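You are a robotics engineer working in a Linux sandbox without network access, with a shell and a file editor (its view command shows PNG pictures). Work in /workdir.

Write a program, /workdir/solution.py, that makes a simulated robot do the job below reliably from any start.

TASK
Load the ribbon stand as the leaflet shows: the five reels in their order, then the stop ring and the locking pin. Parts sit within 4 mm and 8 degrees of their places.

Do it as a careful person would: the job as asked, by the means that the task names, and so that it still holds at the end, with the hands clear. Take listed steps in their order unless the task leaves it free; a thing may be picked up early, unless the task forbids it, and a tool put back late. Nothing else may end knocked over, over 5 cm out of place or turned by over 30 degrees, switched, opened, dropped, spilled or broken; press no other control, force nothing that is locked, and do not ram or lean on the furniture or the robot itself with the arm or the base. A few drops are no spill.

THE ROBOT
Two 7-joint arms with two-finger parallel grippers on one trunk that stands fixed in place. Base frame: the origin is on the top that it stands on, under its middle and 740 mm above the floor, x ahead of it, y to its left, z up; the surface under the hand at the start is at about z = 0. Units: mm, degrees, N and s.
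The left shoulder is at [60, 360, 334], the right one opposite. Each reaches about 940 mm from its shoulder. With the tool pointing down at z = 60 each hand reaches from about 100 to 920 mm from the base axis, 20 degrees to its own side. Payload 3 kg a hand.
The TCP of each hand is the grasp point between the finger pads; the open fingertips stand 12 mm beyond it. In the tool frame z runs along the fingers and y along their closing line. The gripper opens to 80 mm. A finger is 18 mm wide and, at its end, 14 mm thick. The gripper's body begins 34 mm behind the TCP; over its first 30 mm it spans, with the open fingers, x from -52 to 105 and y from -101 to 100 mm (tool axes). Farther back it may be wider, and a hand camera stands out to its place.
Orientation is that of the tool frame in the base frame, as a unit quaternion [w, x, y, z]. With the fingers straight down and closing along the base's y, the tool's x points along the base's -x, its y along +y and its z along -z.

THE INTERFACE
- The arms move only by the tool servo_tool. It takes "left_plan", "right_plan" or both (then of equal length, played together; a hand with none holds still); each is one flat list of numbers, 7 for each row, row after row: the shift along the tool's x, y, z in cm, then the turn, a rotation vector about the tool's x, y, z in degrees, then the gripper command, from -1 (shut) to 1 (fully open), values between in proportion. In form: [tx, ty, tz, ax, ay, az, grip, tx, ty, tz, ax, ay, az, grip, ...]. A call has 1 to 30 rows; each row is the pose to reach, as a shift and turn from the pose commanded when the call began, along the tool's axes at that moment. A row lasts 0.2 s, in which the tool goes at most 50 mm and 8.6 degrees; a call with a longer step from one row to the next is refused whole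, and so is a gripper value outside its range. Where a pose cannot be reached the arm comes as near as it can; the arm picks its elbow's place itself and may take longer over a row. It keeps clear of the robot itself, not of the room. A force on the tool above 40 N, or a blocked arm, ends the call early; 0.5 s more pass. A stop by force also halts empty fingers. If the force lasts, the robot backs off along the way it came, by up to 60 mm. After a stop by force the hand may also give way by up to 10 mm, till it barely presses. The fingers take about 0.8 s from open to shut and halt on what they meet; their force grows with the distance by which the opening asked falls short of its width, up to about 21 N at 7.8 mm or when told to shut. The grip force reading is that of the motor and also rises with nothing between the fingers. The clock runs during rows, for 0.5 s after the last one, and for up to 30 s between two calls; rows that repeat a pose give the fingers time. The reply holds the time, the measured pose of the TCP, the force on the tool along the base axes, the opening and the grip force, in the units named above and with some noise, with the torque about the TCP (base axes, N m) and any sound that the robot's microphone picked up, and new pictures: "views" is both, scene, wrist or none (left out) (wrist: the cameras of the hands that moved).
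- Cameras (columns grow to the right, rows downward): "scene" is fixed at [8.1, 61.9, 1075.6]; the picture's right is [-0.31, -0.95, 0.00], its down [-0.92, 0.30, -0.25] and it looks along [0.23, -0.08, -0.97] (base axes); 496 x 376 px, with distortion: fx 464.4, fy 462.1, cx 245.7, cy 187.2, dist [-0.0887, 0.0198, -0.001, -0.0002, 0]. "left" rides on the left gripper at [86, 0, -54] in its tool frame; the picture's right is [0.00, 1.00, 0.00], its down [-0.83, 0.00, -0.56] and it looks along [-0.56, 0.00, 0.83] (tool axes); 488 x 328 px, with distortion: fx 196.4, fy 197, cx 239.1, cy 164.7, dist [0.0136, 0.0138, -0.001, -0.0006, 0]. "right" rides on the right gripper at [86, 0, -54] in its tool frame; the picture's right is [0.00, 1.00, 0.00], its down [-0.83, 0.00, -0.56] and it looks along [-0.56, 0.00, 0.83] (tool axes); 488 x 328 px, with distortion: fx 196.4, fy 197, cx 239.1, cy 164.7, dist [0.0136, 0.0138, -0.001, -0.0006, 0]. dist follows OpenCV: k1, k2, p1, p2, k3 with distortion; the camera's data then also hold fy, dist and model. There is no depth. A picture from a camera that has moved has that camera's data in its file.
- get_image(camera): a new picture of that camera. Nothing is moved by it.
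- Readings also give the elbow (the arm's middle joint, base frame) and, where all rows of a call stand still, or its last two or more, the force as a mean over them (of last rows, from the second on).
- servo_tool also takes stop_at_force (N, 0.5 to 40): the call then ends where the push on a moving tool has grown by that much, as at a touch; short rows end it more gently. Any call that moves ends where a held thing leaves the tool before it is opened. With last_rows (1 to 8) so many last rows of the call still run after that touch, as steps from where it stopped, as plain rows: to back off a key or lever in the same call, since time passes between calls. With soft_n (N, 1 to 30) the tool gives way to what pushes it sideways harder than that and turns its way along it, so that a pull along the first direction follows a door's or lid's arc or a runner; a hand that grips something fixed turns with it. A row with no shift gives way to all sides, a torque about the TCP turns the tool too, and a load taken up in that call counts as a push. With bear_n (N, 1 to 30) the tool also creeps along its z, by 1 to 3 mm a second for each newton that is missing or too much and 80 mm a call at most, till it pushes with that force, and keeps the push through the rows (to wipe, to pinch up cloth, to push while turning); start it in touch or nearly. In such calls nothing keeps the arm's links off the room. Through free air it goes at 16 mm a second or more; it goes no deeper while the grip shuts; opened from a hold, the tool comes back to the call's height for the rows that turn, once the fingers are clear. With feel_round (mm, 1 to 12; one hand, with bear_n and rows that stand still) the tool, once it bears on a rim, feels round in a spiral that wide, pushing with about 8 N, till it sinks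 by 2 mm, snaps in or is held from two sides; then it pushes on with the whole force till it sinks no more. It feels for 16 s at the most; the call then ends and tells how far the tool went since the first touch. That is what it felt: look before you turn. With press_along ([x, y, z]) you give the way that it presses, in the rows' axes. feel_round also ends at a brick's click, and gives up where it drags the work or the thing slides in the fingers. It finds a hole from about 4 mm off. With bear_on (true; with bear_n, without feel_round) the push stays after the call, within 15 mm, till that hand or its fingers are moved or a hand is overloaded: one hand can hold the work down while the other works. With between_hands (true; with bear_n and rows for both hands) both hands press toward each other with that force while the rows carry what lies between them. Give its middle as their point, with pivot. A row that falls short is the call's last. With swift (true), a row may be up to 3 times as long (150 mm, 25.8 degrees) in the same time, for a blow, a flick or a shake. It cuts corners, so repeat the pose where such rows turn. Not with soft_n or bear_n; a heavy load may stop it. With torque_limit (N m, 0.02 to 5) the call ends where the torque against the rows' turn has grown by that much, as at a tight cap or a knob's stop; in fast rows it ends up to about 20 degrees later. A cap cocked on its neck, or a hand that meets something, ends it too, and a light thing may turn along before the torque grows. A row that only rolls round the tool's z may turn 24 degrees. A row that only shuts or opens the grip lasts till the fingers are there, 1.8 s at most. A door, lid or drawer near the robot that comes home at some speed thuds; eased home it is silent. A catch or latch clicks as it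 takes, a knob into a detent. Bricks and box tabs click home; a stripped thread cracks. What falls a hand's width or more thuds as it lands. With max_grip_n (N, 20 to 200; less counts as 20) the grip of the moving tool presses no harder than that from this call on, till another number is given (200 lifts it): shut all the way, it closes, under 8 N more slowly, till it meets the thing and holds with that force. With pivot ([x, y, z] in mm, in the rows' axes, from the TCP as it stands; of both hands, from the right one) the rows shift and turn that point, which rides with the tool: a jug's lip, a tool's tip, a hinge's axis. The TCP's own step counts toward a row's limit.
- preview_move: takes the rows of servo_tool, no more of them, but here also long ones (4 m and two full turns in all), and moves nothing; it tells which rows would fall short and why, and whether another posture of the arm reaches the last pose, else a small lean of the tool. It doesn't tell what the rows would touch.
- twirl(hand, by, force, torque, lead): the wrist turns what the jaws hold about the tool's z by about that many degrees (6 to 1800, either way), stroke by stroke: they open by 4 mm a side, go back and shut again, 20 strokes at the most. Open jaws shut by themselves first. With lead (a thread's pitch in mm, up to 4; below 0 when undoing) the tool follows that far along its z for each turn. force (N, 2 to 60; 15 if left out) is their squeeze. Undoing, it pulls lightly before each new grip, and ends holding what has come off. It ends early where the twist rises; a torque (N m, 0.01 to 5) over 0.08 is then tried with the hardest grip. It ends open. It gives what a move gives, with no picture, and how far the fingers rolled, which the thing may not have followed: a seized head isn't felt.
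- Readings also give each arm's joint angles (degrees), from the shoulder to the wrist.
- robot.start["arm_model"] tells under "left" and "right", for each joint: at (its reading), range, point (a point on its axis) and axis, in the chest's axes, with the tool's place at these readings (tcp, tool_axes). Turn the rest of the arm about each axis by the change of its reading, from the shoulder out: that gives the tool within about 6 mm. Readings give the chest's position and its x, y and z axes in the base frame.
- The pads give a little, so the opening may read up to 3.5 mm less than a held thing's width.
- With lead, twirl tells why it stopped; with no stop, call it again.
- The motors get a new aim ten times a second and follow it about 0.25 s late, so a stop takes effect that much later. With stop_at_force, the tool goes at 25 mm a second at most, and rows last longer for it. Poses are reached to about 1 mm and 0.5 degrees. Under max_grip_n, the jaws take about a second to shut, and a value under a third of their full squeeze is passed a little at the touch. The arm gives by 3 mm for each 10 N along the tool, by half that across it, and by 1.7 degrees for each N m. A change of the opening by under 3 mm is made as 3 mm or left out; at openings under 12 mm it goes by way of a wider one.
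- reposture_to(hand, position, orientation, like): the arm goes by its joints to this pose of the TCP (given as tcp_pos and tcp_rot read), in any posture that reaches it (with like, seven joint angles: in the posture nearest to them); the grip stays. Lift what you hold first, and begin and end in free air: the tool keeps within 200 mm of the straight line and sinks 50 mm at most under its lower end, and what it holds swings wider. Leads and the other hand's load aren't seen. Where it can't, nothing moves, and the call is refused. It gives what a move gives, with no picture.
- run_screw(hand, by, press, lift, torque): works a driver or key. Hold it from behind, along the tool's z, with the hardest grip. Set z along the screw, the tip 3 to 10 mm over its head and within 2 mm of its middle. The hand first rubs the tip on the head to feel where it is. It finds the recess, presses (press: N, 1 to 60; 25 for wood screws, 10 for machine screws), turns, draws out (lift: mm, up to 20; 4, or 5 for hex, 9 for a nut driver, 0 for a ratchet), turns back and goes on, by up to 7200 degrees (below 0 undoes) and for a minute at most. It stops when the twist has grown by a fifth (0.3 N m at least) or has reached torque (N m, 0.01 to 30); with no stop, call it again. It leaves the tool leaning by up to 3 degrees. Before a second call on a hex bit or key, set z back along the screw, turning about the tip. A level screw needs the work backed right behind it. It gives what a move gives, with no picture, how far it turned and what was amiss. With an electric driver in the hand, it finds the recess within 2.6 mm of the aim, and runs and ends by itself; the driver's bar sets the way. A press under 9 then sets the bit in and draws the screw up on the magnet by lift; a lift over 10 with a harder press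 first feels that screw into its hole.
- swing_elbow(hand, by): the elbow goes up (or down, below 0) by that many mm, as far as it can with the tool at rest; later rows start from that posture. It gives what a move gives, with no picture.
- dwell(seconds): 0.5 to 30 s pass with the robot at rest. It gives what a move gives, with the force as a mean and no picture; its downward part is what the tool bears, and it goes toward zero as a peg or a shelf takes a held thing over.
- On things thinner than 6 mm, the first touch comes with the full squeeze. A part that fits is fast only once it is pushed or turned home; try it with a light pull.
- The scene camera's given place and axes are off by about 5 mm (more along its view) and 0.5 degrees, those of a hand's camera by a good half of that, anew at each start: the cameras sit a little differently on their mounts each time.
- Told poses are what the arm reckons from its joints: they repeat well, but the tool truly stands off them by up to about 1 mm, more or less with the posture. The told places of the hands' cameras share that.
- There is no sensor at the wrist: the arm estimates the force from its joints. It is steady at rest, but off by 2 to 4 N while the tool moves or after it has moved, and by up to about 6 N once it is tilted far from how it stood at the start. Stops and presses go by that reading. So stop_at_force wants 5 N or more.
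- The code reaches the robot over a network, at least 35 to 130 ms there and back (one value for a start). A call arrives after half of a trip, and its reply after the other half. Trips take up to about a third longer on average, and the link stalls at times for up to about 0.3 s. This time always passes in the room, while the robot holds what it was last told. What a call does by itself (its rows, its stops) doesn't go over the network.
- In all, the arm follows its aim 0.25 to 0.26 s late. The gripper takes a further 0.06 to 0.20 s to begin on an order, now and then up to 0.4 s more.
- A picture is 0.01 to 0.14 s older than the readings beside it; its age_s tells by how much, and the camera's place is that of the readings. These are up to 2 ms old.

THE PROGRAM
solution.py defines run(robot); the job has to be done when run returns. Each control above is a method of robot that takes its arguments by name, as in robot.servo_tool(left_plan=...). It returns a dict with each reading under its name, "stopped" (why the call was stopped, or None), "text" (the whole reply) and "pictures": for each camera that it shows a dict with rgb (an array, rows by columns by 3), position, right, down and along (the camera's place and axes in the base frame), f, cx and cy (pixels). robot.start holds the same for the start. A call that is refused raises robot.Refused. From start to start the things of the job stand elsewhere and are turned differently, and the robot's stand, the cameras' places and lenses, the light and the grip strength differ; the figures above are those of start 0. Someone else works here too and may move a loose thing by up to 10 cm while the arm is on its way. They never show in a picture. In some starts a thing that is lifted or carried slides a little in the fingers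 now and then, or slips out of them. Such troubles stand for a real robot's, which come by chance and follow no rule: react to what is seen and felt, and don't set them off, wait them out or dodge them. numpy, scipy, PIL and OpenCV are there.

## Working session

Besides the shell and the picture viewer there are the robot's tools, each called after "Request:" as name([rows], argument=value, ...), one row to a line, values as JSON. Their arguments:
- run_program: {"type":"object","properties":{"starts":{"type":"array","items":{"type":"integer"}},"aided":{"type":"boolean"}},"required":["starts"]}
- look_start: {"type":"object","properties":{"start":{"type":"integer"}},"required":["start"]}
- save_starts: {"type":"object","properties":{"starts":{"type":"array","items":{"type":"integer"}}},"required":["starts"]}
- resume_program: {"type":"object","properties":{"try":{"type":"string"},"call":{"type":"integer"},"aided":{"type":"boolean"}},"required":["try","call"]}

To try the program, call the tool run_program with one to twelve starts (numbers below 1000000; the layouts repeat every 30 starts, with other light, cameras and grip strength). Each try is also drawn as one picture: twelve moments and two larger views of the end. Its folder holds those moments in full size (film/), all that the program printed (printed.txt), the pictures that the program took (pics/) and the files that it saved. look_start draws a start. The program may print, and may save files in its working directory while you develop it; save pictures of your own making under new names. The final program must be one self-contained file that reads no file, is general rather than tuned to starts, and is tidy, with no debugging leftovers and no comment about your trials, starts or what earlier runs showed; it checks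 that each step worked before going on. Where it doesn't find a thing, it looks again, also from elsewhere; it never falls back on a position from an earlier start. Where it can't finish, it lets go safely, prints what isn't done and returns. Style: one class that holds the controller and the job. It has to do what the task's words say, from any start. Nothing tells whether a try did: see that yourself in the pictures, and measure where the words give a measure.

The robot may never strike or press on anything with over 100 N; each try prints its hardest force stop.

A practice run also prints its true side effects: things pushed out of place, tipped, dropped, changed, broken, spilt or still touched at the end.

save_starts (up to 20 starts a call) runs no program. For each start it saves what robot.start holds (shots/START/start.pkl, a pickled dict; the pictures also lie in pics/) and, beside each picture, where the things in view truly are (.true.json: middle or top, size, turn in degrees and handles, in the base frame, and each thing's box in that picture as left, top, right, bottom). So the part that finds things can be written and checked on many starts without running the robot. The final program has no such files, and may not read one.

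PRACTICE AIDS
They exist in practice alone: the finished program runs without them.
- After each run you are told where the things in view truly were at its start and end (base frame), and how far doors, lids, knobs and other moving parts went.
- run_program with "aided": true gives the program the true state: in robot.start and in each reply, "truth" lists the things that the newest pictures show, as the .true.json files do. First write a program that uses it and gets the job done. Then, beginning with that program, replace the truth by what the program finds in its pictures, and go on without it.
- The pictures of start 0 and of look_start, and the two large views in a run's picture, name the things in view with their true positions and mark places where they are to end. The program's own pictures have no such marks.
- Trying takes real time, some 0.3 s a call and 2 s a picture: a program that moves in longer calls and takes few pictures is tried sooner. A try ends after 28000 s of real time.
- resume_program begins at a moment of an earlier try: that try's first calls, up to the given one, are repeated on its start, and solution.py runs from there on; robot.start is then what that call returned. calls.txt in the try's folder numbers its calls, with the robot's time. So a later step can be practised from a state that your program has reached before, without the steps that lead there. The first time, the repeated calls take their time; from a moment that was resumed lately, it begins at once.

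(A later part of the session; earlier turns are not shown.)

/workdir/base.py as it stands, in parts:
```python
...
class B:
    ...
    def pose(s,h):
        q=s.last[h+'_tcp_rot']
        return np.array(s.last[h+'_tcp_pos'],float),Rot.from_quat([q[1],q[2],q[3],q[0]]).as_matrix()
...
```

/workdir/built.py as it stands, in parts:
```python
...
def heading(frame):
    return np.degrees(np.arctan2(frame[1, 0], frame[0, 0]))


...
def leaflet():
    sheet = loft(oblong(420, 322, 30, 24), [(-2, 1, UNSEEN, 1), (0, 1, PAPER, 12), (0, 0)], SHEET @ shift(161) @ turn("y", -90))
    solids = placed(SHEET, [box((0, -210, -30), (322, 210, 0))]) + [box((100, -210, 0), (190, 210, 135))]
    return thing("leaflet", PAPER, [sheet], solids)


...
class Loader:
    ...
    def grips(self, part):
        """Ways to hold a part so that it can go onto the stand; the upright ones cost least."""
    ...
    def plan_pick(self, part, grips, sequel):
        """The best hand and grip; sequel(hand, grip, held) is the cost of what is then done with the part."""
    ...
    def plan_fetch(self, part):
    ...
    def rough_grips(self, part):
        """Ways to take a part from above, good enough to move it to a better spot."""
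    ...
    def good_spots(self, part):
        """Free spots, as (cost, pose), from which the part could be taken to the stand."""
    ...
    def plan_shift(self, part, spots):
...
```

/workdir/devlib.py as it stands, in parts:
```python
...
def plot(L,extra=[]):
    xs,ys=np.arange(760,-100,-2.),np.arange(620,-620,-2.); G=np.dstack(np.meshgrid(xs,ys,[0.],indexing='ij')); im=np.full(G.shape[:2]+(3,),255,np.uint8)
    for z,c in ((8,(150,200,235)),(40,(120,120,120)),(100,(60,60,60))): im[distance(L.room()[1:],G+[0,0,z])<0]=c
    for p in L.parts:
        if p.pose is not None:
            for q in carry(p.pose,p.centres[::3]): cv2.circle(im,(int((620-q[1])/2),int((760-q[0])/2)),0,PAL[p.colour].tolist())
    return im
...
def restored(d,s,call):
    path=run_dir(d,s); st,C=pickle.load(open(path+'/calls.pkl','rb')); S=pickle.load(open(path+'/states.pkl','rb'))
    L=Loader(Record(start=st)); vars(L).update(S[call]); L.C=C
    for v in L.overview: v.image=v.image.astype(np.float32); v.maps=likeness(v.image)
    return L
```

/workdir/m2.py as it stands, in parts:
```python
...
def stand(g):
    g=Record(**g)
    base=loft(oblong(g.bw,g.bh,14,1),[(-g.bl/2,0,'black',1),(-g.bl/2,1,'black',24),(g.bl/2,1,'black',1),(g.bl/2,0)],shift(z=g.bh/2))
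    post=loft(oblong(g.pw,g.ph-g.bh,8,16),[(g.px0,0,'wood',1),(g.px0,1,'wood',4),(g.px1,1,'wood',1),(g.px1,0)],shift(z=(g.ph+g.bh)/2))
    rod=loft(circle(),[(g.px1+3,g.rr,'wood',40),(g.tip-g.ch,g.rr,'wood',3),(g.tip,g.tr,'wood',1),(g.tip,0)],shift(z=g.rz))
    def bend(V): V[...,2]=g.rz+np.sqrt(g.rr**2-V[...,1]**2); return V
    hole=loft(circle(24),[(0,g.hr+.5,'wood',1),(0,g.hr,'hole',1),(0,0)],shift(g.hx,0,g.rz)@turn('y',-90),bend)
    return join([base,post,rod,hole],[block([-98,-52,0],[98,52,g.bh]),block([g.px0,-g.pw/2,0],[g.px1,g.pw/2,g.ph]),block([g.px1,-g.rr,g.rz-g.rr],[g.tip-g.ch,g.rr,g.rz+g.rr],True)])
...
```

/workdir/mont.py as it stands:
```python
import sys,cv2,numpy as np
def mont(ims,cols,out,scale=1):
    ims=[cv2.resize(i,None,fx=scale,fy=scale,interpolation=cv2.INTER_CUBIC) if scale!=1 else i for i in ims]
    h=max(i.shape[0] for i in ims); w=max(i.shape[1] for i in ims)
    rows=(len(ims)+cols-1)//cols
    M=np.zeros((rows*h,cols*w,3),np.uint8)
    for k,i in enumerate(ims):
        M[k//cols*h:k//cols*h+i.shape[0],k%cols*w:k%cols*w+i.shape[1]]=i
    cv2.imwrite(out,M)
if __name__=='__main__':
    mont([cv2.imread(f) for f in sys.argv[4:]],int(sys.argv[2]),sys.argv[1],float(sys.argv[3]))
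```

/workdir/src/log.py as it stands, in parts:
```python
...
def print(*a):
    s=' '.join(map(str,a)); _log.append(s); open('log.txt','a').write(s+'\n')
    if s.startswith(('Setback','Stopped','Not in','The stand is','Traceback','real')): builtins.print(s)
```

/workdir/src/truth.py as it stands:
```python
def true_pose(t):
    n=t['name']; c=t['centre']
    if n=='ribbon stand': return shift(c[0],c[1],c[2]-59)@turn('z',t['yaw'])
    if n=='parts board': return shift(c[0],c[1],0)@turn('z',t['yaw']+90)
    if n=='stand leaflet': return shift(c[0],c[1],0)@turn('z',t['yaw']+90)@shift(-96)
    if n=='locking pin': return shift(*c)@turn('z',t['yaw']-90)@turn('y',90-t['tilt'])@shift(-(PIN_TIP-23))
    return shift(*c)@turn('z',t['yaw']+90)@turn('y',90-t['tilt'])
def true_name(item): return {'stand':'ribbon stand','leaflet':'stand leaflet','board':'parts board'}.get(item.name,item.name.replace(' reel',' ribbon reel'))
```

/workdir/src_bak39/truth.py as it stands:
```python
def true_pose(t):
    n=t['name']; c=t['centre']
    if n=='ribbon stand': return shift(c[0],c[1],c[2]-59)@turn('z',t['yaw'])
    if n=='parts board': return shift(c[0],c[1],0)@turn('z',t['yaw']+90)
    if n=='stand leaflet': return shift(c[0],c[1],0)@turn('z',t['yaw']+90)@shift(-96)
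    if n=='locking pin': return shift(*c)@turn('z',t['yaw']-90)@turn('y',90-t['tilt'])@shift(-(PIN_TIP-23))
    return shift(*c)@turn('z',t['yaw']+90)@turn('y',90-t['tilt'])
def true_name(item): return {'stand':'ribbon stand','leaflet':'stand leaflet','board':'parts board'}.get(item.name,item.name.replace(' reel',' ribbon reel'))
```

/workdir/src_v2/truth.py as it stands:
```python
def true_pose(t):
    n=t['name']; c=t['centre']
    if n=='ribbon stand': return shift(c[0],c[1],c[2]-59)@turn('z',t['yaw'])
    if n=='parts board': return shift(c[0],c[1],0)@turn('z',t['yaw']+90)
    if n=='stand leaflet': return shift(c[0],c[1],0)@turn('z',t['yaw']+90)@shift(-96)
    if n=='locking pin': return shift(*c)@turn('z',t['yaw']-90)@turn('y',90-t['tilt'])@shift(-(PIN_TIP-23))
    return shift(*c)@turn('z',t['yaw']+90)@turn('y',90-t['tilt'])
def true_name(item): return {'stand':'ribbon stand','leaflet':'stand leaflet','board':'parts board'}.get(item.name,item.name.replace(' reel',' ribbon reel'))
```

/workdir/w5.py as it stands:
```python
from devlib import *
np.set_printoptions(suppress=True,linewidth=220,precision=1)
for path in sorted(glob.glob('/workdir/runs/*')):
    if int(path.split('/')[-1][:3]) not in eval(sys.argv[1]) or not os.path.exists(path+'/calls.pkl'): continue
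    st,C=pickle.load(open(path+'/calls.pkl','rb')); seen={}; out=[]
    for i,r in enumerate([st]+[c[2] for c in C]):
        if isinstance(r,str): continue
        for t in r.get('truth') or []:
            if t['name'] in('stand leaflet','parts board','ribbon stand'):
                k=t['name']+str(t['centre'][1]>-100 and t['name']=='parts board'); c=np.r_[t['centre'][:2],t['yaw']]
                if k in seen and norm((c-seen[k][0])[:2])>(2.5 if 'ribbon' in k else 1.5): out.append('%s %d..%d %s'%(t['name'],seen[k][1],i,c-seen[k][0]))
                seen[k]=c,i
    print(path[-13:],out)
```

Request:
run_program(starts=[180,152,171,163,167,156,170,172,169,153,157,177], aided=true)

```text
start 180: the program ran to its end; ended at 580 s after 286 calls; force stops 0; side effects: none; picture: runs/040_start180/film.png
truly, at the start (base frame, mm): ribbon stand middle [373.0, -66.0, 59.0], turned 35.0 degrees; red ribbon reel middle [445.0, -362.0, 39.0], turned -180.0 degrees; gold ribbon reel middle [335.0, 110.0, 39.0], turned 180.0 degrees; green ribbon reel middle [359.0, -273.0, 39.0], turned -180.0 degrees; pink ribbon reel middle [425.0, 200.0, 39.0], turned 180.0 degrees; blue ribbon reel middle [275.0, -364.0, 39.0], turned -180.0 degrees; stop ring middle [250.0, 110.0, 30.0], turned 180.0 degrees; locking pin middle [447.0, 275.0, 10.0], turned -90.0 degrees; stand leaflet middle [615.0, -80.0, 133.0], turned -90.0 degrees; parts board middle [340.0, 160.0, 8.0], turned -90.0 degrees; parts board middle [359.0, -318.0, 8.0], turned -90.0 degrees
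truly, at the end (base frame, mm): ribbon stand middle [374.0, -66.0, 59.0], turned 35.0 degrees; red ribbon reel middle [323.0, -101.0, 95.0], turned -55.0 degrees; gold ribbon reel middle [342.0, -88.0, 95.0], turned -55.0 degrees; green ribbon reel middle [361.0, -75.0, 95.0], turned 125.0 degrees; pink ribbon reel middle [380.0, -62.0, 95.0], turned 125.0 degrees; blue ribbon reel middle [399.0, -49.0, 95.0], turned 124.0 degrees; locking pin middle [426.0, -29.0, 114.0], turned -56.0 degrees
Setback: the locking pin has moved.
The stand is loaded.
real 1196 cpu 149 calls 286 pics 57

start 152: the program ran to its end; ended at 458 s after 264 calls; force stops 0; side effects: none; picture: runs/040_start152/film.png
truly, at the start (base frame, mm): ribbon stand middle [332.0, -67.0, 59.0], turned 28.0 degrees; red ribbon reel middle [435.0, -343.0, 39.0], turned -177.0 degrees; gold ribbon reel middle [302.0, 112.0, 39.0], turned 174.0 degrees; green ribbon reel middle [345.0, -258.0, 39.0], turned -177.0 degrees; pink ribbon reel middle [402.0, 191.0, 39.0], turned 174.0 degrees; blue ribbon reel middle [265.0, -352.0, 39.0], turned -177.0 degrees; stop ring middle [218.0, 121.0, 30.0], turned 174.0 degrees; locking pin middle [258.0, 207.0, 28.0], turned -96.0 degrees; stand leaflet middle [609.0, -78.0, 133.0], turned -89.0 degrees; parts board middle [348.0, -303.0, 8.0], turned -87.0 degrees
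truly, at the end (base frame, mm): ribbon stand middle [332.0, -66.0, 59.0], turned 28.0 degrees; red ribbon reel middle [278.0, -96.0, 95.0], turned 118.0 degrees; gold ribbon reel middle [298.0, -85.0, 95.0], turned -62.0 degrees; green ribbon reel middle [318.0, -74.0, 95.0], turned 118.0 degrees; pink ribbon reel middle [338.0, -63.0, 95.0], turned -62.0 degrees; blue ribbon reel middle [358.0, -52.0, 95.0], turned 118.0 degrees; stop ring middle [375.0, -43.0, 95.0], turned -62.0 degrees; locking pin middle [388.0, -36.0, 114.0], turned -64.0 degrees
The stand is loaded.
real 793 cpu 61 calls 264 pics 53

start 171: the program ran to its end; ended at 530 s after 285 calls; force stops 0; side effects: none; picture: runs/040_start171/film.png
truly, at the start (base frame, mm): ribbon stand middle [342.0, -34.0, 59.0], turned 42.0 degrees; red ribbon reel middle [429.0, -318.0, 39.0], turned -173.0 degrees; gold ribbon reel middle [339.0, 162.0, 39.0], turned -177.0 degrees; green ribbon reel middle [334.0, -239.0, 39.0], turned -173.0 degrees; pink ribbon reel middle [424.0, 257.0, 39.0], turned -177.0 degrees; blue ribbon reel middle [260.0, -339.0, 39.0], turned -173.0 degrees; stop ring middle [254.0, 157.0, 30.0], turned -177.0 degrees; locking pin middle [489.0, 250.0, 10.0], turned 180.0 degrees; stand leaflet middle [609.0, -30.0, 133.0], turned -89.0 degrees; parts board middle [341.0, 212.0, 8.0], turned -87.0 degrees
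truly, at the end (base frame, mm): ribbon stand middle [343.0, -34.0, 59.0], turned 42.0 degrees; red ribbon reel middle [297.0, -75.0, 95.0], turned 132.0 degrees; gold ribbon reel middle [314.0, -59.0, 95.0], turned -47.0 degrees; green ribbon reel middle [331.0, -44.0, 95.0], turned 131.0 degrees; pink ribbon reel middle [348.0, -29.0, 95.0], turned -47.0 degrees; blue ribbon reel middle [366.0, -13.0, 95.0], turned 132.0 degrees; stop ring middle [380.0, -1.0, 95.0], turned -46.0 degrees; locking pin middle [391.0, 10.0, 114.0], turned 64.0 degrees
The stand is loaded.
real 1017 cpu 111 calls 285 pics 57

start 163: the program ran to its end; ended at 652 s after 334 calls; force stops 0; side effects: none; picture: runs/040_start163/film.png
truly, at the start (base frame, mm): ribbon stand middle [316.0, -68.0, 59.0], turned -18.0 degrees; red ribbon reel middle [389.0, -375.0, 39.0], turned 179.0 degrees; gold ribbon reel middle [315.0, 176.0, 39.0], turned -90.0 degrees; green ribbon reel middle [306.0, -283.0, 39.0], turned 179.0 degrees; pink ribbon reel middle [225.0, 266.0, 39.0], turned -90.0 degrees; blue ribbon reel middle [219.0, -371.0, 39.0], turned 179.0 degrees; stop ring middle [314.0, 91.0, 30.0], turned -90.0 degrees; locking pin middle [423.0, 202.0, 10.0], turned 80.0 degrees; stand leaflet middle [565.0, -80.0, 133.0], turned -90.0 degrees; parts board middle [305.0, -328.0, 8.0], turned -91.0 degrees; parts board middle [265.0, 181.0, 8.0], turned 0.0 degrees
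truly, at the end (base frame, mm): ribbon stand middle [316.0, -68.0, 59.0], turned -18.0 degrees; red ribbon reel middle [257.0, -49.0, 95.0], turned 72.0 degrees; gold ribbon reel middle [279.0, -56.0, 95.0], turned 72.0 degrees; green ribbon reel middle [300.0, -63.0, 95.0], turned 72.0 degrees; pink ribbon reel middle [322.0, -70.0, 95.0], turned 71.0 degrees; blue ribbon reel middle [344.0, -77.0, 95.0], turned 72.0 degrees; stop ring middle [362.0, -83.0, 95.0], turned 72.0 degrees; locking pin middle [377.0, -86.0, 114.0], turned -108.0 degrees
The stand is loaded.
real 1419 cpu 200 calls 334 pics 62

start 167: the program ran to its end; ended at 547 s after 285 calls; force stops 0; side effects: none; picture: runs/040_start167/film.png
truly, at the start (base frame, mm): ribbon stand middle [351.0, 8.0, 59.0], turned 25.0 degrees; red ribbon reel middle [441.0, -260.0, 39.0], turned -176.0 degrees; gold ribbon reel middle [314.0, 206.0, 39.0], turned 179.0 degrees; green ribbon reel middle [351.0, -175.0, 39.0], turned -176.0 degrees; pink ribbon reel middle [405.0, 294.0, 39.0], turned 179.0 degrees; blue ribbon reel middle [272.0, -271.0, 39.0], turned -176.0 degrees; stop ring middle [229.0, 207.0, 30.0], turned 179.0 degrees; locking pin middle [480.0, 147.0, 8.0], turned -65.0 degrees; stand leaflet middle [615.0, 20.0, 133.0], turned -90.0 degrees; parts board middle [320.0, 256.0, 8.0], turned -91.0 degrees
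truly, at the end (base frame, mm): ribbon stand middle [351.0, 8.0, 59.0], turned 24.0 degrees; red ribbon reel middle [295.0, -18.0, 95.0], turned 114.0 degrees; gold ribbon reel middle [315.0, -9.0, 95.0], turned -66.0 degrees; green ribbon reel middle [336.0, 1.0, 95.0], turned 114.0 degrees; pink ribbon reel middle [357.0, 10.0, 95.0], turned -65.0 degrees; blue ribbon reel middle [378.0, 20.0, 95.0], turned 114.0 degrees; stop ring middle [396.0, 28.0, 95.0], turned 114.0 degrees; locking pin middle [409.0, 34.0, 114.0], turned -43.0 degrees
The stand is loaded.
real 1080 cpu 104 calls 285 pics 56

start 156: the program ran to its end; ended at 541 s after 281 calls; force stops 0; side effects: none; picture: runs/040_start156/film.png
truly, at the start (base frame, mm): ribbon stand middle [313.0, -93.0, 59.0], turned 167.0 degrees; red ribbon reel middle [434.0, -380.0, 39.0], turned -176.0 degrees; gold ribbon reel middle [297.0, 120.0, 39.0], turned -180.0 degrees; green ribbon reel middle [343.0, -296.0, 39.0], turned -176.0 degrees; pink ribbon reel middle [387.0, 210.0, 39.0], turned -180.0 degrees; blue ribbon reel middle [265.0, -392.0, 39.0], turned -176.0 degrees; stop ring middle [212.0, 119.0, 30.0], turned -180.0 degrees; locking pin middle [370.0, 38.0, 10.0], turned -94.0 degrees; stand leaflet middle [615.0, -94.0, 133.0], turned -90.0 degrees; parts board middle [346.0, -341.0, 8.0], turned -86.0 degrees
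truly, at the end (base frame, mm): ribbon stand middle [313.0, -93.0, 59.0], turned 167.0 degrees; red ribbon reel middle [374.0, -107.0, 95.0], turned 77.0 degrees; gold ribbon reel middle [351.0, -102.0, 95.0], turned -103.0 degrees; green ribbon reel middle [329.0, -97.0, 95.0], turned -103.0 degrees; pink ribbon reel middle [306.0, -92.0, 95.0], turned -103.0 degrees; blue ribbon reel middle [284.0, -87.0, 95.0], turned -103.0 degrees; stop ring middle [265.0, -82.0, 95.0], turned -103.0 degrees; locking pin middle [250.0, -78.0, 114.0], turned -133.0 degrees
The stand is loaded.
real 1075 cpu 112 calls 281 pics 56

start 170: the program ran to its end; ended at 636 s after 332 calls; force stops 0; side effects: none; picture: runs/040_start170/film.png
truly, at the start (base frame, mm): ribbon stand middle [264.0, -88.0, 59.0], turned 22.0 degrees; red ribbon reel middle [425.0, -349.0, 39.0], turned -173.0 degrees; gold ribbon reel middle [329.0, 118.0, 39.0], turned 171.0 degrees; green ribbon reel middle [330.0, -270.0, 39.0], turned -173.0 degrees; pink ribbon reel middle [432.0, 192.0, 39.0], turned 171.0 degrees; blue ribbon reel middle [256.0, -370.0, 39.0], turned -173.0 degrees; stop ring middle [245.0, 131.0, 30.0], turned 171.0 degrees; locking pin middle [494.0, 87.0, 10.0], turned -114.0 degrees; stand leaflet middle [615.0, -80.0, 133.0], turned -90.0 degrees; parts board middle [342.0, 166.0, 8.0], turned -99.0 degrees
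truly, at the end (base frame, mm): ribbon stand middle [264.0, -88.0, 59.0], turned 22.0 degrees; red ribbon reel middle [206.0, -112.0, 95.0], turned 112.0 degrees; gold ribbon reel middle [228.0, -103.0, 95.0], turned -68.0 degrees; green ribbon reel middle [249.0, -94.0, 95.0], turned 112.0 degrees; pink ribbon reel middle [270.0, -86.0, 95.0], turned 112.0 degrees; blue ribbon reel middle [292.0, -77.0, 95.0], turned 112.0 degrees; stop ring middle [309.0, -70.0, 95.0], turned -68.0 degrees; locking pin middle [324.0, -66.0, 114.0], turned -180.0 degrees
Setback: the pink reel slipped out of the fingers.
Setback: there is no room for the fingers round the pink reel.
The stand is loaded.
real 1148 cpu 118 calls 332 pics 64

start 172: the program ran to its end; ended at 1023 s after 466 calls; force stops 0; side effects: none; picture: runs/040_start172/film.png
truly, at the start (base frame, mm): ribbon stand middle [249.0, -21.0, 59.0], turned -10.0 degrees; red ribbon reel middle [392.0, -330.0, 39.0], turned 179.0 degrees; gold ribbon reel middle [277.0, 169.0, 39.0], turned -174.0 degrees; green ribbon reel middle [308.0, -239.0, 39.0], turned 179.0 degrees; pink ribbon reel middle [357.0, 268.0, 39.0], turned -174.0 degrees; blue ribbon reel middle [222.0, -329.0, 39.0], turned 179.0 degrees; stop ring middle [192.0, 160.0, 30.0], turned -174.0 degrees; locking pin middle [284.0, 30.0, 16.0], turned -30.0 degrees; stand leaflet middle [565.0, -30.0, 133.0], turned -90.0 degrees; parts board middle [277.0, 219.0, 8.0], turned -84.0 degrees; parts board middle [308.0, -284.0, 8.0], turned -91.0 degrees
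truly, at the end (base frame, mm): ribbon stand middle [250.0, -20.0, 59.0], turned -9.0 degrees; red ribbon reel middle [188.0, -11.0, 95.0], turned 81.0 degrees; gold ribbon reel middle [211.0, -14.0, 95.0], turned -94.0 degrees; green ribbon reel middle [234.0, -18.0, 95.0], turned 81.0 degrees; pink ribbon reel middle [257.0, -21.0, 95.0], turned -99.0 degrees; blue ribbon reel middle [279.0, -25.0, 95.0], turned 81.0 degrees; stop ring middle [298.0, -28.0, 95.0], turned 81.0 degrees; locking pin middle [313.0, -30.0, 114.0], turned -46.0 degrees
Setback: the blue reel slipped out of the fingers.
Setback: the blue reel has moved.
Setback: the stop ring slipped out of the fingers.
Setback: there is no room for the fingers round the locking pin.
Setback: the locking pin slipped out of the fingers.
The stand is loaded.
real 2081 cpu 516 calls 466 pics 89

start 169: the program ran to its end; ended at 607 s after 302 calls; force stops 0; side effects: none; picture: runs/040_start169/film.png
truly, at the start (base frame, mm): ribbon stand middle [257.0, -136.0, 59.0], turned 152.0 degrees; red ribbon reel middle [435.0, -420.0, 39.0], turned 176.0 degrees; gold ribbon reel middle [331.0, 53.0, 39.0], turned -171.0 degrees; green ribbon reel middle [357.0, -324.0, 39.0], turned 176.0 degrees; pink ribbon reel middle [406.0, 156.0, 39.0], turned -171.0 degrees; blue ribbon reel middle [266.0, -407.0, 39.0], turned 176.0 degrees; stop ring middle [247.0, 40.0, 30.0], turned -171.0 degrees; locking pin middle [481.0, 103.0, 10.0], turned 170.0 degrees; stand leaflet middle [615.0, -130.0, 133.0], turned -90.0 degrees; parts board middle [329.0, 103.0, 8.0], turned -81.0 degrees; parts board middle [354.0, -369.0, 8.0], turned -94.0 degrees
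truly, at the end (base frame, mm): ribbon stand middle [257.0, -136.0, 59.0], turned 152.0 degrees; red ribbon reel middle [311.0, -166.0, 95.0], turned -118.0 degrees; gold ribbon reel middle [291.0, -155.0, 95.0], turned -118.0 degrees; green ribbon reel middle [271.0, -144.0, 95.0], turned -118.0 degrees; pink ribbon reel middle [251.0, -133.0, 95.0], turned -118.0 degrees; blue ribbon reel middle [230.0, -122.0, 95.0], turned 62.0 degrees; stop ring middle [214.0, -113.0, 95.0], turned -118.0 degrees; locking pin middle [200.0, -106.0, 114.0], turned -87.0 degrees
The stand is loaded.
real 1181 cpu 147 calls 302 pics 60

start 153: the program ran to its end; ended at 841 s after 214 calls; force stops 0; side effects: none; picture: runs/040_start153/film.png
truly, at the start (base frame, mm): ribbon stand middle [323.0, -116.0, 59.0], turned -155.0 degrees; red ribbon reel middle [388.0, -410.0, 39.0], turned 180.0 degrees; gold ribbon reel middle [275.0, 55.0, 39.0], turned 177.0 degrees; green ribbon reel middle [303.0, -320.0, 39.0], turned 180.0 degrees; pink ribbon reel middle [369.0, 140.0, 39.0], turned 177.0 degrees; blue ribbon reel middle [218.0, -410.0, 39.0], turned 180.0 degrees; locking pin middle [285.0, 278.0, 10.0], turned -61.0 degrees; stand leaflet middle [559.0, -96.0, 133.0], turned -91.0 degrees; parts board middle [303.0, -365.0, 8.0], turned -90.0 degrees
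truly, at the end (base frame, mm): 
Setback: the red reel slipped out of the fingers.
Setback: no grip can bring the red reel to the stand.
Setback: no grip can bring the red reel to the stand.
Setback: no grip can bring the red reel to the stand.
Setback: the hand met something on its way.
Setback: no grip can bring the red reel to the stand.
Setback: no grip can bring the red reel to the stand.
Setback: no grip can bring the red reel to the stand.
Setback: no grip can bring the red reel to the stand.
Setback: no grip can bring the red reel to the stand.
Setback: no grip can bring the red reel to the stand.
Setback: no grip can bring the red reel to the stand.
Setback: no grip can bring the red reel to the stand.
Not in place: red reel, gold reel, green reel, pink reel, blue reel, stop ring, locking pin.
real 3729 cpu 2569 calls 214 pics 69

start 157: the program ran to its end; ended at 627 s after 328 calls; force stops 0; side effects: none; picture: runs/040_start157/film.png
truly, at the start (base frame, mm): ribbon stand middle [367.0, -135.0, 59.0], turned -98.0 degrees; red ribbon reel middle [389.0, -439.0, 39.0], turned 178.0 degrees; gold ribbon reel middle [285.0, 60.0, 39.0], turned 180.0 degrees; green ribbon reel middle [308.0, -346.0, 39.0], turned 178.0 degrees; pink ribbon reel middle [375.0, 150.0, 39.0], turned 180.0 degrees; blue ribbon reel middle [219.0, -432.0, 39.0], turned 178.0 degrees; stop ring middle [200.0, 60.0, 30.0], turned -180.0 degrees; locking pin middle [277.0, 227.0, 10.0], turned -96.0 degrees; stand leaflet middle [565.0, -130.0, 133.0], turned -90.0 degrees; parts board middle [306.0, -391.0, 8.0], turned -92.0 degrees; parts board middle [290.0, 110.0, 8.0], turned -90.0 degrees
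truly, at the end (base frame, mm): ribbon stand middle [366.0, -135.0, 59.0], turned -98.0 degrees; red ribbon reel middle [375.0, -74.0, 95.0], turned -8.0 degrees; gold ribbon reel middle [372.0, -97.0, 95.0], turned -8.0 degrees; green ribbon reel middle [369.0, -120.0, 95.0], turned -8.0 degrees; pink ribbon reel middle [365.0, -142.0, 95.0], turned -8.0 degrees; blue ribbon reel middle [362.0, -165.0, 95.0], turned -8.0 degrees; stop ring middle [360.0, -184.0, 95.0], turned -8.0 degrees; locking pin middle [356.0, -199.0, 114.0], turned -17.0 degrees
Setback: the red reel has slid in the fingers.
Setback: the locking pin slipped out of the fingers.
The stand is loaded.
real 1314 cpu 189 calls 328 pics 64

start 177: the program ran to its end; ended at 559 s after 298 calls; force stops 0; side effects: none; picture: runs/040_start177/film.png
truly, at the start (base frame, mm): ribbon stand middle [197.0, -127.0, 59.0], turned 139.0 degrees; red ribbon reel middle [385.0, -407.0, 39.0], turned 179.0 degrees; gold ribbon reel middle [255.0, 64.0, 39.0], turned 175.0 degrees; green ribbon reel middle [302.0, -315.0, 39.0], turned 179.0 degrees; pink ribbon reel middle [352.0, 146.0, 39.0], turned 175.0 degrees; blue ribbon reel middle [215.0, -403.0, 39.0], turned 179.0 degrees; locking pin middle [508.0, 271.0, 10.0], turned 130.0 degrees; stand leaflet middle [562.0, -170.0, 133.0], turned -91.0 degrees; parts board middle [264.0, 113.0, 8.0], turned -95.0 degrees; parts board middle [301.0, -360.0, 8.0], turned -91.0 degrees
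truly, at the end (base frame, mm): ribbon stand middle [196.0, -127.0, 59.0], turned 139.0 degrees; red ribbon reel middle [243.0, -167.0, 95.0], turned -131.0 degrees; gold ribbon reel middle [226.0, -152.0, 96.0], turned -131.0 degrees; green ribbon reel middle [208.0, -137.0, 95.0], turned -131.0 degrees; pink ribbon reel middle [191.0, -122.0, 95.0], turned -130.0 degrees; blue ribbon reel middle [174.0, -107.0, 95.0], turned 49.0 degrees; stop ring middle [159.0, -95.0, 96.0], turned -131.0 degrees; locking pin middle [148.0, -85.0, 114.0], turned 125.0 degrees
The stand is loaded.
real 1305 cpu 182 calls 298 pics 56
```

```bash
cd /workdir; export OMP_NUM_THREADS=1 OPENBLAS_NUM_THREADS=1; python3 w5.py "[40]"; grep -v "furn\|gold\|green\|pink\|blue\|ring\|pin " runs/040_start153/log.txt | cut -c1-220 | head -70
```

```text
/040_start152 []
/040_start153 []
/040_start156 []
/040_start157 []
/040_start163 []
/040_start167 []
/040_start169 []
/040_start170 ['stand leaflet 277..278 [ 2. -1. -1.]']
/040_start171 []
/040_start172 []
/040_start177 []
/040_start180 []
[4] t6 survey
   [13] loose* red reel n4 share 0.81 ratio 0.54 area 932 [0.72, 0.81, 0.4, 0.39, 0.66, 0.73, 0.39, 0.36, 543.0, 507.0, 152.0, 153.0, 530.0, 510.0, 239.0, 202.0] ERR[-0.6 -3.6 -4.8] tilt 90.1/90
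[13] t17 pick red reel left cost 6.8 key [12  0] open 72 tool z [ 2.  -2.1 -9.6]
   [17] loose red reel n1 share 0.90 ratio 0.63 area 1673 [0.9, 0.93, 0.62, 0.93, 1060.0, 1064.0, 676.0, 1068.0] d[-3.5  0.6  3.5  0.   0.1  1.3] ERR[ 0.1 -0.2 -1.3] tilt 90.0/90
   [19] loose red reel n2 share 0.92 ratio 0.62 area 6204 [0.92, 0.93, 0.92, 0.93, 3862.0, 3863.0, 3863.0, 3863.0] d[ 0.4  0.2  0.6  0.  -0.2 -0.2] ERR[ 0.2 -0.6 -0.7] tilt 90.2/90
   [21] loose red reel n3 share 0.93 ratio 0.53 area 18898 [0.93, 0.94, 0.94, 0.93, 9977.0, 9977.0, 9978.0, 9978.0] d[ 0.  -0.1  0.2  0.   0.   0.1] ERR[ 0.1 -0.6 -0.5] tilt 90.2/90
[26] t70 hang red reel left cost 3.6
  [27] stopped: stopped (left hand): the held thing left the tool; the commanded pose is now the measured one
Setback: the red reel slipped out of the fingers.
[28] t74 survey
   [40] loose* red reel n4 share 0.80 ratio 0.44 area 2291 [0.39, 0.46, 0.41, 0.46, 0.44, 0.76, 0.8, 0.79, 378.0, 172.0, 279.0, 536.0, 565.0, 855.0, 1019.0, 973.0] ERR[-1.  -1.9 -0.5] tilt 20.5/160
[40] t93 drag red reel left cost 7.9 key [359.8 -15. ] open 13 tool z [ 0.   2.6 -9.7]
   [45] loose red reel n1 share 0.98 ratio 0.45 area 2126 [0.98, 0.98, 0.53, 0.4, 948.0, 944.0, 705.0, 566.0] d[ 0.1 -2.1  2.   0.   0.1 -1.2] ERR[-0.1  0.8  0.1] tilt 20.4/160
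   [47] loose red reel n2 share 0.98 ratio 0.46 area 6103 [0.98, 0.98, 0.31, 0.32, 2814.0, 2820.0, 834.0, 725.0] d[-0.2 -0.1  0.1  0.   0.1 -0.3] ERR[-0.1  0.8  0.3] tilt 20.4/160
   [49] loose red reel n3 share 0.98 ratio 0.50 area 11595 [0.98, 0.98, 0.28, 0.27, 5798.0, 5797.0, 1564.0, 1757.0] d[ 0.2 -0.1 -0.2 -0.   0.1  0.1] ERR[0.1 0.7 0.1] tilt 20.2/160
   [51] glide STOP left [-0.5  0.6 -7.4] force [1.6 0.6 0.8]
   [53] glide ok left [ 0.4 -0.4  1.6] force [-0.6 -1.  -1.6]
   [56] loose* red reel n1 share 0.96 ratio 0.46 area 2243 [0.38, 0.39, 0.36, 0.35, 0.38, 0.47, 0.96, 0.96, 311.0, 333.0, 282.0, 338.0, 437.0, 556.0, 1037.0, 1029.0] ERR[-0.5  0.7 -0.1] tilt 17.6/163
[56] t155 drag red reel left cost 7.8 key [355.7 -15. ] open 13 tool z [ 0.2  2.6 -9.7]
   [59] loose red reel n1 share 0.98 ratio 0.45 area 2096 [0.36, 0.45, 0.98, 0.98, 212.0, 604.0, 943.0, 942.0] d[ 0.3 -0.1  0.  -0.   0.  -0. ] ERR[-0.4  0.8 -0.3] tilt 17.6/163
   [61] loose red reel n2 share 0.98 ratio 0.46 area 6132 [0.34, 0.35, 0.98, 0.98, 734.0, 1630.0, 2831.0, 2831.0] d[-0.3 -0.1 -0.  -0.   0.1 -0.1] ERR[-0.3  0.8 -0.1] tilt 17.5/163
   [63] loose red reel n3 share 0.97 ratio 0.47 area 11800 [0.32, 0.29, 0.97, 0.98, 1934.0, 1615.0, 5564.0, 5563.0] d[-0.  -0.1 -0.1 -0.   0.1  0. ] ERR[-0.2  0.7 -0. ] tilt 17.4/163
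   [65] glide STOP left [-0.1  0.5 -7.6] force [-0.3 -1.2  0.4]
   [67] glide ok left [ 0.2 -1.2  1.8] force [-1.1 -0.5  0.1]
   [70] loose* red reel n1 share 0.93 ratio 0.43 area 1971 [0.26, 0.27, 0.93, 0.94, 0.26, 0.31, 0.93, 0.95, 453.0, 356.0, 850.0, 861.0, 582.0, 528.0, 868.0, 871.0] ERR[0.2 0.9 0.1] tilt 0.0/180
[70] t209 drag red reel left cost 8.2 key [348.3 -15. ] open 13 tool z [ 0.5  2.5 -9.7]
   [73] loose red reel n1 share 0.97 ratio 0.47 area 1909 [0.97, 0.97, 0.96, 0.97, 897.0, 891.0, 911.0, 911.0] d[-0.  -0.  -0.4  0.   0.2  0.1] ERR[0.3 0.5 0.2] tilt 0.2/180
   [75] loose red reel n2 share 0.96 ratio 0.46 area 5950 [0.96, 0.97, 0.96, 0.96, 2712.0, 2717.0, 2724.0, 2726.0] d[-0.1  0.1 -0.1  0.   0.1  0. ] ERR[0.4 0.5 0.3] tilt 0.1/180
   [77] loose red reel n3 share 0.96 ratio 0.45 area 11448 [0.96, 0.96, 0.97, 0.96, 5189.0, 5158.0, 5189.0, 5187.0] d[ 0.1  0.   0.1 -0.   0.1 -0.1] ERR[0.4 0.4 0.2] tilt 0.1/180
   [79] glide STOP left [-0.4  0.5 -8.3] force [ 0.   0.2 -0.1]
   [81] glide ok left [-0.  -0.7  0.2] force [-1.5 -0.3  3.5]
   [84] loose* red reel n1 share 0.96 ratio 0.46 area 1913 [0.25, 0.35, 0.96, 0.96, 0.36, 0.27, 1.0, 1.0, 339.0, 123.0, 887.0, 887.0, 458.0, 447.0, 908.0, 909.0] ERR[-0.1  0.2  0.2] tilt 0.1/180
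[84] t261 survey
   [97] loose* red reel n4 share 0.70 ratio 0.34 area 1665 [0.4, 0.44, 0.7, 0.68, 0.49, 0.5, 0.7, 0.69, 29.0, 177.0, 490.0, 506.0, 196.0, 162.0, 559.0, 494.0] ERR[-0.7 -0.1  0.5] tilt 0.8/180
[97] t309 drag red reel left cost 11.0 key [373.3   0. ] open 13 tool z [ -0.  -0. -10.]
   [102] loose red reel n1 share 0.98 ratio 0.39 area 2222 [0.98, 0.99, 0.97, 0.98, 871.0, 863.0, 873.0, 872.0] d[ 0.3 -0.7 -0.8 -0.   0.8 -0. ] ERR[ 0.3 -0.2  0.1] tilt 0.1/180
   [104] loose red reel n2 share 0.97 ratio 0.44 area 6369 [0.97, 0.97, 0.97, 0.97, 2813.0, 2820.0, 2818.0, 2818.0] d[-0.1  0.   0.   0.  -0.1  0.1] ERR[ 0.3 -0.2  0.2] tilt 0.2/180
   [106] loose red reel n3 share 0.96 ratio 0.44 area 12154 [0.96, 0.96, 0.96, 0.96, 5346.0, 5374.0, 5378.0, 5379.0] d[-0. -0. -0.  0. -0.  0.] ERR[ 0.3 -0.2  0.2] tilt 0.2/180
   [108] glide STOP left [ 0.3  0.1 -9.3] force [ 0.  -0.2  1.7]
   [110] glide ok left [0.8 0.  0. ] force [-1.1 -2.3  3.5]
   [113] loose* red reel n1 share 0.98 ratio 0.39 area 2188 [0.98, 0.37, 0.98, 0.99, 0.47, 0.31, 0.99, 0.99, 850.0, 354.0, 857.0, 856.0, 801.0, 472.0, 856.0, 870.0] ERR[ 0.3 -0.2  0.1] tilt 0.0/180
[113] t370 survey
   [124] loose* red reel n4 share 0.76 ratio 0.34 area 1748 [0.76, 0.46, 0.76, 0.75, 0.74, 0.45, 0.75, 0.75, 595.0, 185.0, 586.0, 541.0, 559.0, 181.0, 609.0, 580.0] ERR[-0.4 -1.   0.1] tilt 0.0/180
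[124] t415 survey
   [133] loose* red reel n4 share 0.82 ratio 0.33 area 1187 [0.45, 0.42, 0.82, 0.81, 0.44, 0.45, 0.79, 0.8, 146.0, 86.0, 390.0, 398.0, 145.0, 159.0, 378.0, 387.0] ERR[-0.8 -1.2  0.1] tilt 0.1/180
[133] t458 pick red reel left cost 30.6 key [140 -50] open 71 tool z [ 6.1  4.6 -6.4]
   [137] loose red reel n1 share 1.00 ratio 0.51 area 1600 [1.0, 1.0, 1.0, 1.0, 811.0, 809.0, 807.0, 809.0] d[-0.7  0.3 -2.6 -0.   0.  -0. ] ERR[0.1 1.2 0.8] tilt 0.0/180
   [139] loose red reel n2 share 1.00 ratio 0.51 area 7019 [1.0, 1.0, 1.0, 1.0, 3560.0, 3525.0, 3560.0, 3562.0] d[0.4 0.3 0.3 0.  0.1 0. ] ERR[0.1 0.8 0.4] tilt 0.0/180
   [140] glide STOP left [ 6.1  5.  -7.2] force [-0.9 -0.6 -1.2]
Setback: the hand met something on its way.
[142] t506 survey
   [155] loose* red reel n4 share 0.61 ratio 0.31 area 1604 [0.61, 0.46, 0.61, 0.62, 0.64, 0.47, 0.63, 0.62, 504.0, 193.0, 473.0, 467.0, 471.0, 187.0, 504.0, 475.0] ERR[-0.4  0.   0.1] tilt 0.1/180
[155] t554 survey
   [164] loose* red reel n4 share 0.79 ratio 0.34 area 1737 [0.47, 0.37, 0.78, 0.79, 0.51, 0.4, 0.79, 0.82, 223.0, 163.0, 560.0, 588.0, 205.0, 151.0, 568.0, 598.0] ERR[-0.5 -1.3  0.1] tilt 0.0/180
[164] t593 survey
   [173] loose* red reel n4 share 0.79 ratio 0.33 area 1194 [0.48, 0.46, 0.8, 0.79, 0.48, 0.46, 0.81, 0.81, 189.0, 199.0, 377.0, 399.0, 161.0, 209.0, 399.0, 413.0] ERR[-0.8 -1.7  0.1] tilt 0.1/180
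[173] t636 survey
   [184] loose* red reel n4 share 0.60 ratio 0.30 area 1673 [0.37, 0.41, 0.6, 0.59, 0.37, 0.39, 0.6, 0.61, 121.0, 141.0, 501.0, 453.0, 223.0, 210.0, 501.0, 491.0] ERR[-0.4  0.7  0.3] tilt 0.1/180
[184] t680 survey
   [193] loose* red reel n4 share 0.83 ratio 0.37 area 1737 [0.44, 0.34, 0.83, 0.83, 0.39, 0.46, 0.82, 0.82, 125.0, 137.0, 637.0, 586.0, 216.0, 233.0, 609.0, 616.0] ERR[-1.1 -0.5  0.1] tilt 0.1/180
[193] t720 survey
   [202] loose* red reel n4 share 0.77 ratio 0.31 area 1191 [0.38, 0.78, 0.77, 0.78, 0.48, 0.69, 0.79, 0.79, 103.0, 349.0, 367.0, 371.0, 149.0, 360.0, 394.0, 393.0] ERR[-0.7 -1.4  0.1] tilt 0.1/180
[202] t764 survey
   [213] loose* red reel n4 share 0.62 ratio 0.32 area 1584 [0.39, 0.4, 0.62, 0.62, 0.38, 0.45, 0.62, 0.64, 67.0, 121.0, 511.0, 488.0, 205.0, 153.0, 506.0, 509.0] ERR[-0.1  0.2  0.1] tilt 0.1/180
[213] t809 clear_away
real 3729 cpu 2569 calls 214 pics 69
```

View /workdir/runs/040_start153/film.png

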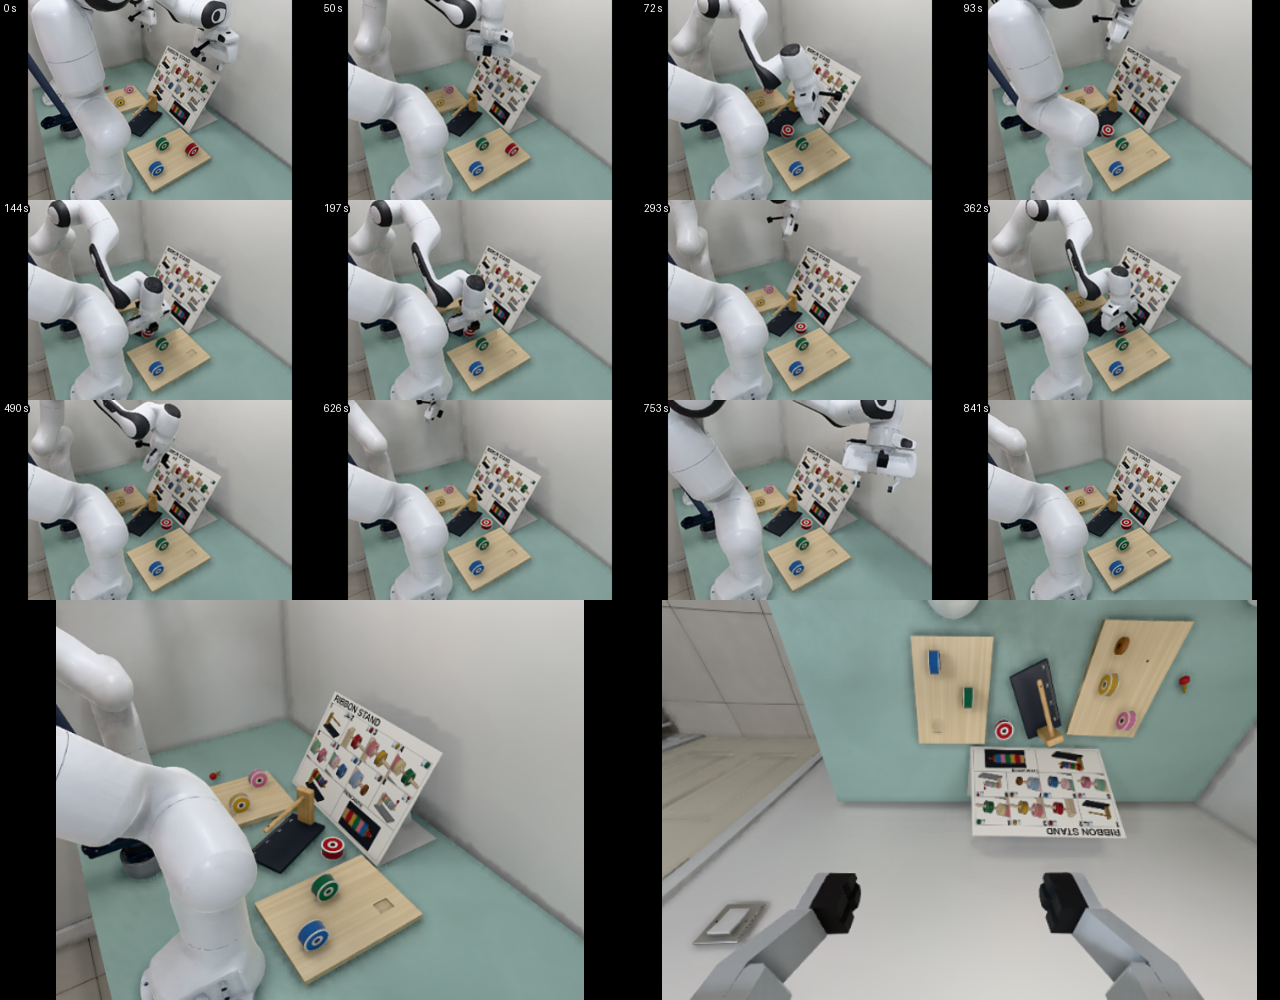

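```bash
cd /workdir && export OMP_NUM_THREADS=1 OPENBLAS_NUM_THREADS=1 && cat > y2.py <<'E'
from devlib import *
np.set_printoptions(suppress=True,linewidth=220,precision=1)
call=int(sys.argv[1])
L=restored(40,153,call); p=L.parts[0]; print(call,p.pose[:3,3],p.pose[:3,0],L.setbacks,L.hand,L.stand.pose[:2,3],heading(L.stand.pose),L.leaflet.pose[:2,3])
t=time.process_time(); print('fetch',L.plan_fetch(p).cost,time.process_time()-t)
spots=L.good_spots(p); print([(round(c,1),s[:3,3],s[:3,0]) for c,s in spots],time.process_time()-t)
b=L.plan_pick(p,L.rough_grips(p),lambda *a:0); print('rough',b.cost,b.cost<np.inf and (b.grip.key,b.hand,b.opening),time.process_time()-t)
b=L.plan_pick(p,L.grips(p),lambda *a:0); print('grips',b.cost,b.cost<np.inf and (b.grip.key,b.hand,b.opening),time.process_time()-t)
d=L.plan_shift(p,spots); print('shift',d.cost,time.process_time()-t)
cv2.imwrite('v/y2_%d.png'%call,plot(L))
E
python3 -c "
import pickle;from devlib import *
print(list(pickle.load(open('runs/040_start153/states.pkl','rb'))))"; (timeout 500 python3 y2.py 40 > /tmp/a.txt &); timeout 500 python3 y2.py 124; cat /tmp/a.txt
```

```text
[4, 13, 26, 28, 40, 56, 70, 84, 97, 113, 124, 133, 140, 142, 155, 164, 173, 184, 193, 202, 213]
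124 [ 400.6 -205.    13.1] [ 0. -0. -1.] 4 right [ 322.5 -117.6] -154.6032251501108 [462.9 -94.7]
fetch inf 1.396869561
[(np.float64(2.0), array([480. , 300. ,  27.7]), array([-0., -1.,  0.])), (np.float64(2.1), array([480. , 300. ,  27.7]), array([0., 1., 0.])), (np.float64(2.6), array([480. , 300. ,  27.7]), array([1., 0., 0.])), (np.float64(2.6), array([480. , 300. ,  27.7]), array([-1.,  0.,  0.])), (np.float64(4.8), array([400. , 320. ,  27.7]), array([-0.7, -0.7,  0. ])), (np.float64(6.1), array([400. , 320. ,  27.7]), array([ 0.7, -0.7,  0. ])), (np.float64(6.2), array([400. , 320. ,  27.7]), array([-0.7,  0.7,  0. ])), (np.float64(6.3), array([400. , 320. ,  27.7]), array([0.7, 0.7, 0. ]))] 110.834905092
rough 0.796453351168021 ((np.int64(160), 0), 'left', np.float64(71.56380234609385)) 111.405299295
grips 13.950748102292795 ((45, 180), 'right', 72.0) 112.612800226
shift inf 135.64702406499998
40 [ 294.  -206.9   21.5] [-0.2  0.3 -0.9] 1 right [ 322.7 -117.5] -154.5885729200098 [462.3 -94.8]
fetch inf 1.26197384
[(np.float64(1.5), array([480. , 300. ,  27.7]), array([0., 1., 0.])), (np.float64(1.6), array([480. , 300. ,  27.7]), array([-0., -1.,  0.])), (np.float64(1.8), array([480. , 300. ,  27.7]), array([1., 0., 0.])), (np.float64(2.1), array([480. , 300. ,  27.7]), array([-1.,  0.,  0.])), (np.float64(3.4), array([400. , 320. ,  27.7]), array([ 0.7, -0.7,  0. ])), (np.float64(3.7), array([400. , 320. ,  27.7]), array([-0.7, -0.7,  0. ])), (np.float64(3.8), array([400. , 320. ,  27.7]), array([-0.7,  0.7,  0. ])), (np.float64(3.8), array([400. , 320. ,  27.7]), array([0.7, 0.7, 0. ]))] 99.87575606499999
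rough 0.9251896923976934 ((np.int64(190), 0), 'left', np.float64(72.96041137434365)) 100.804645787
grips inf False 102.09814523499999
shift inf 131.520194325
```

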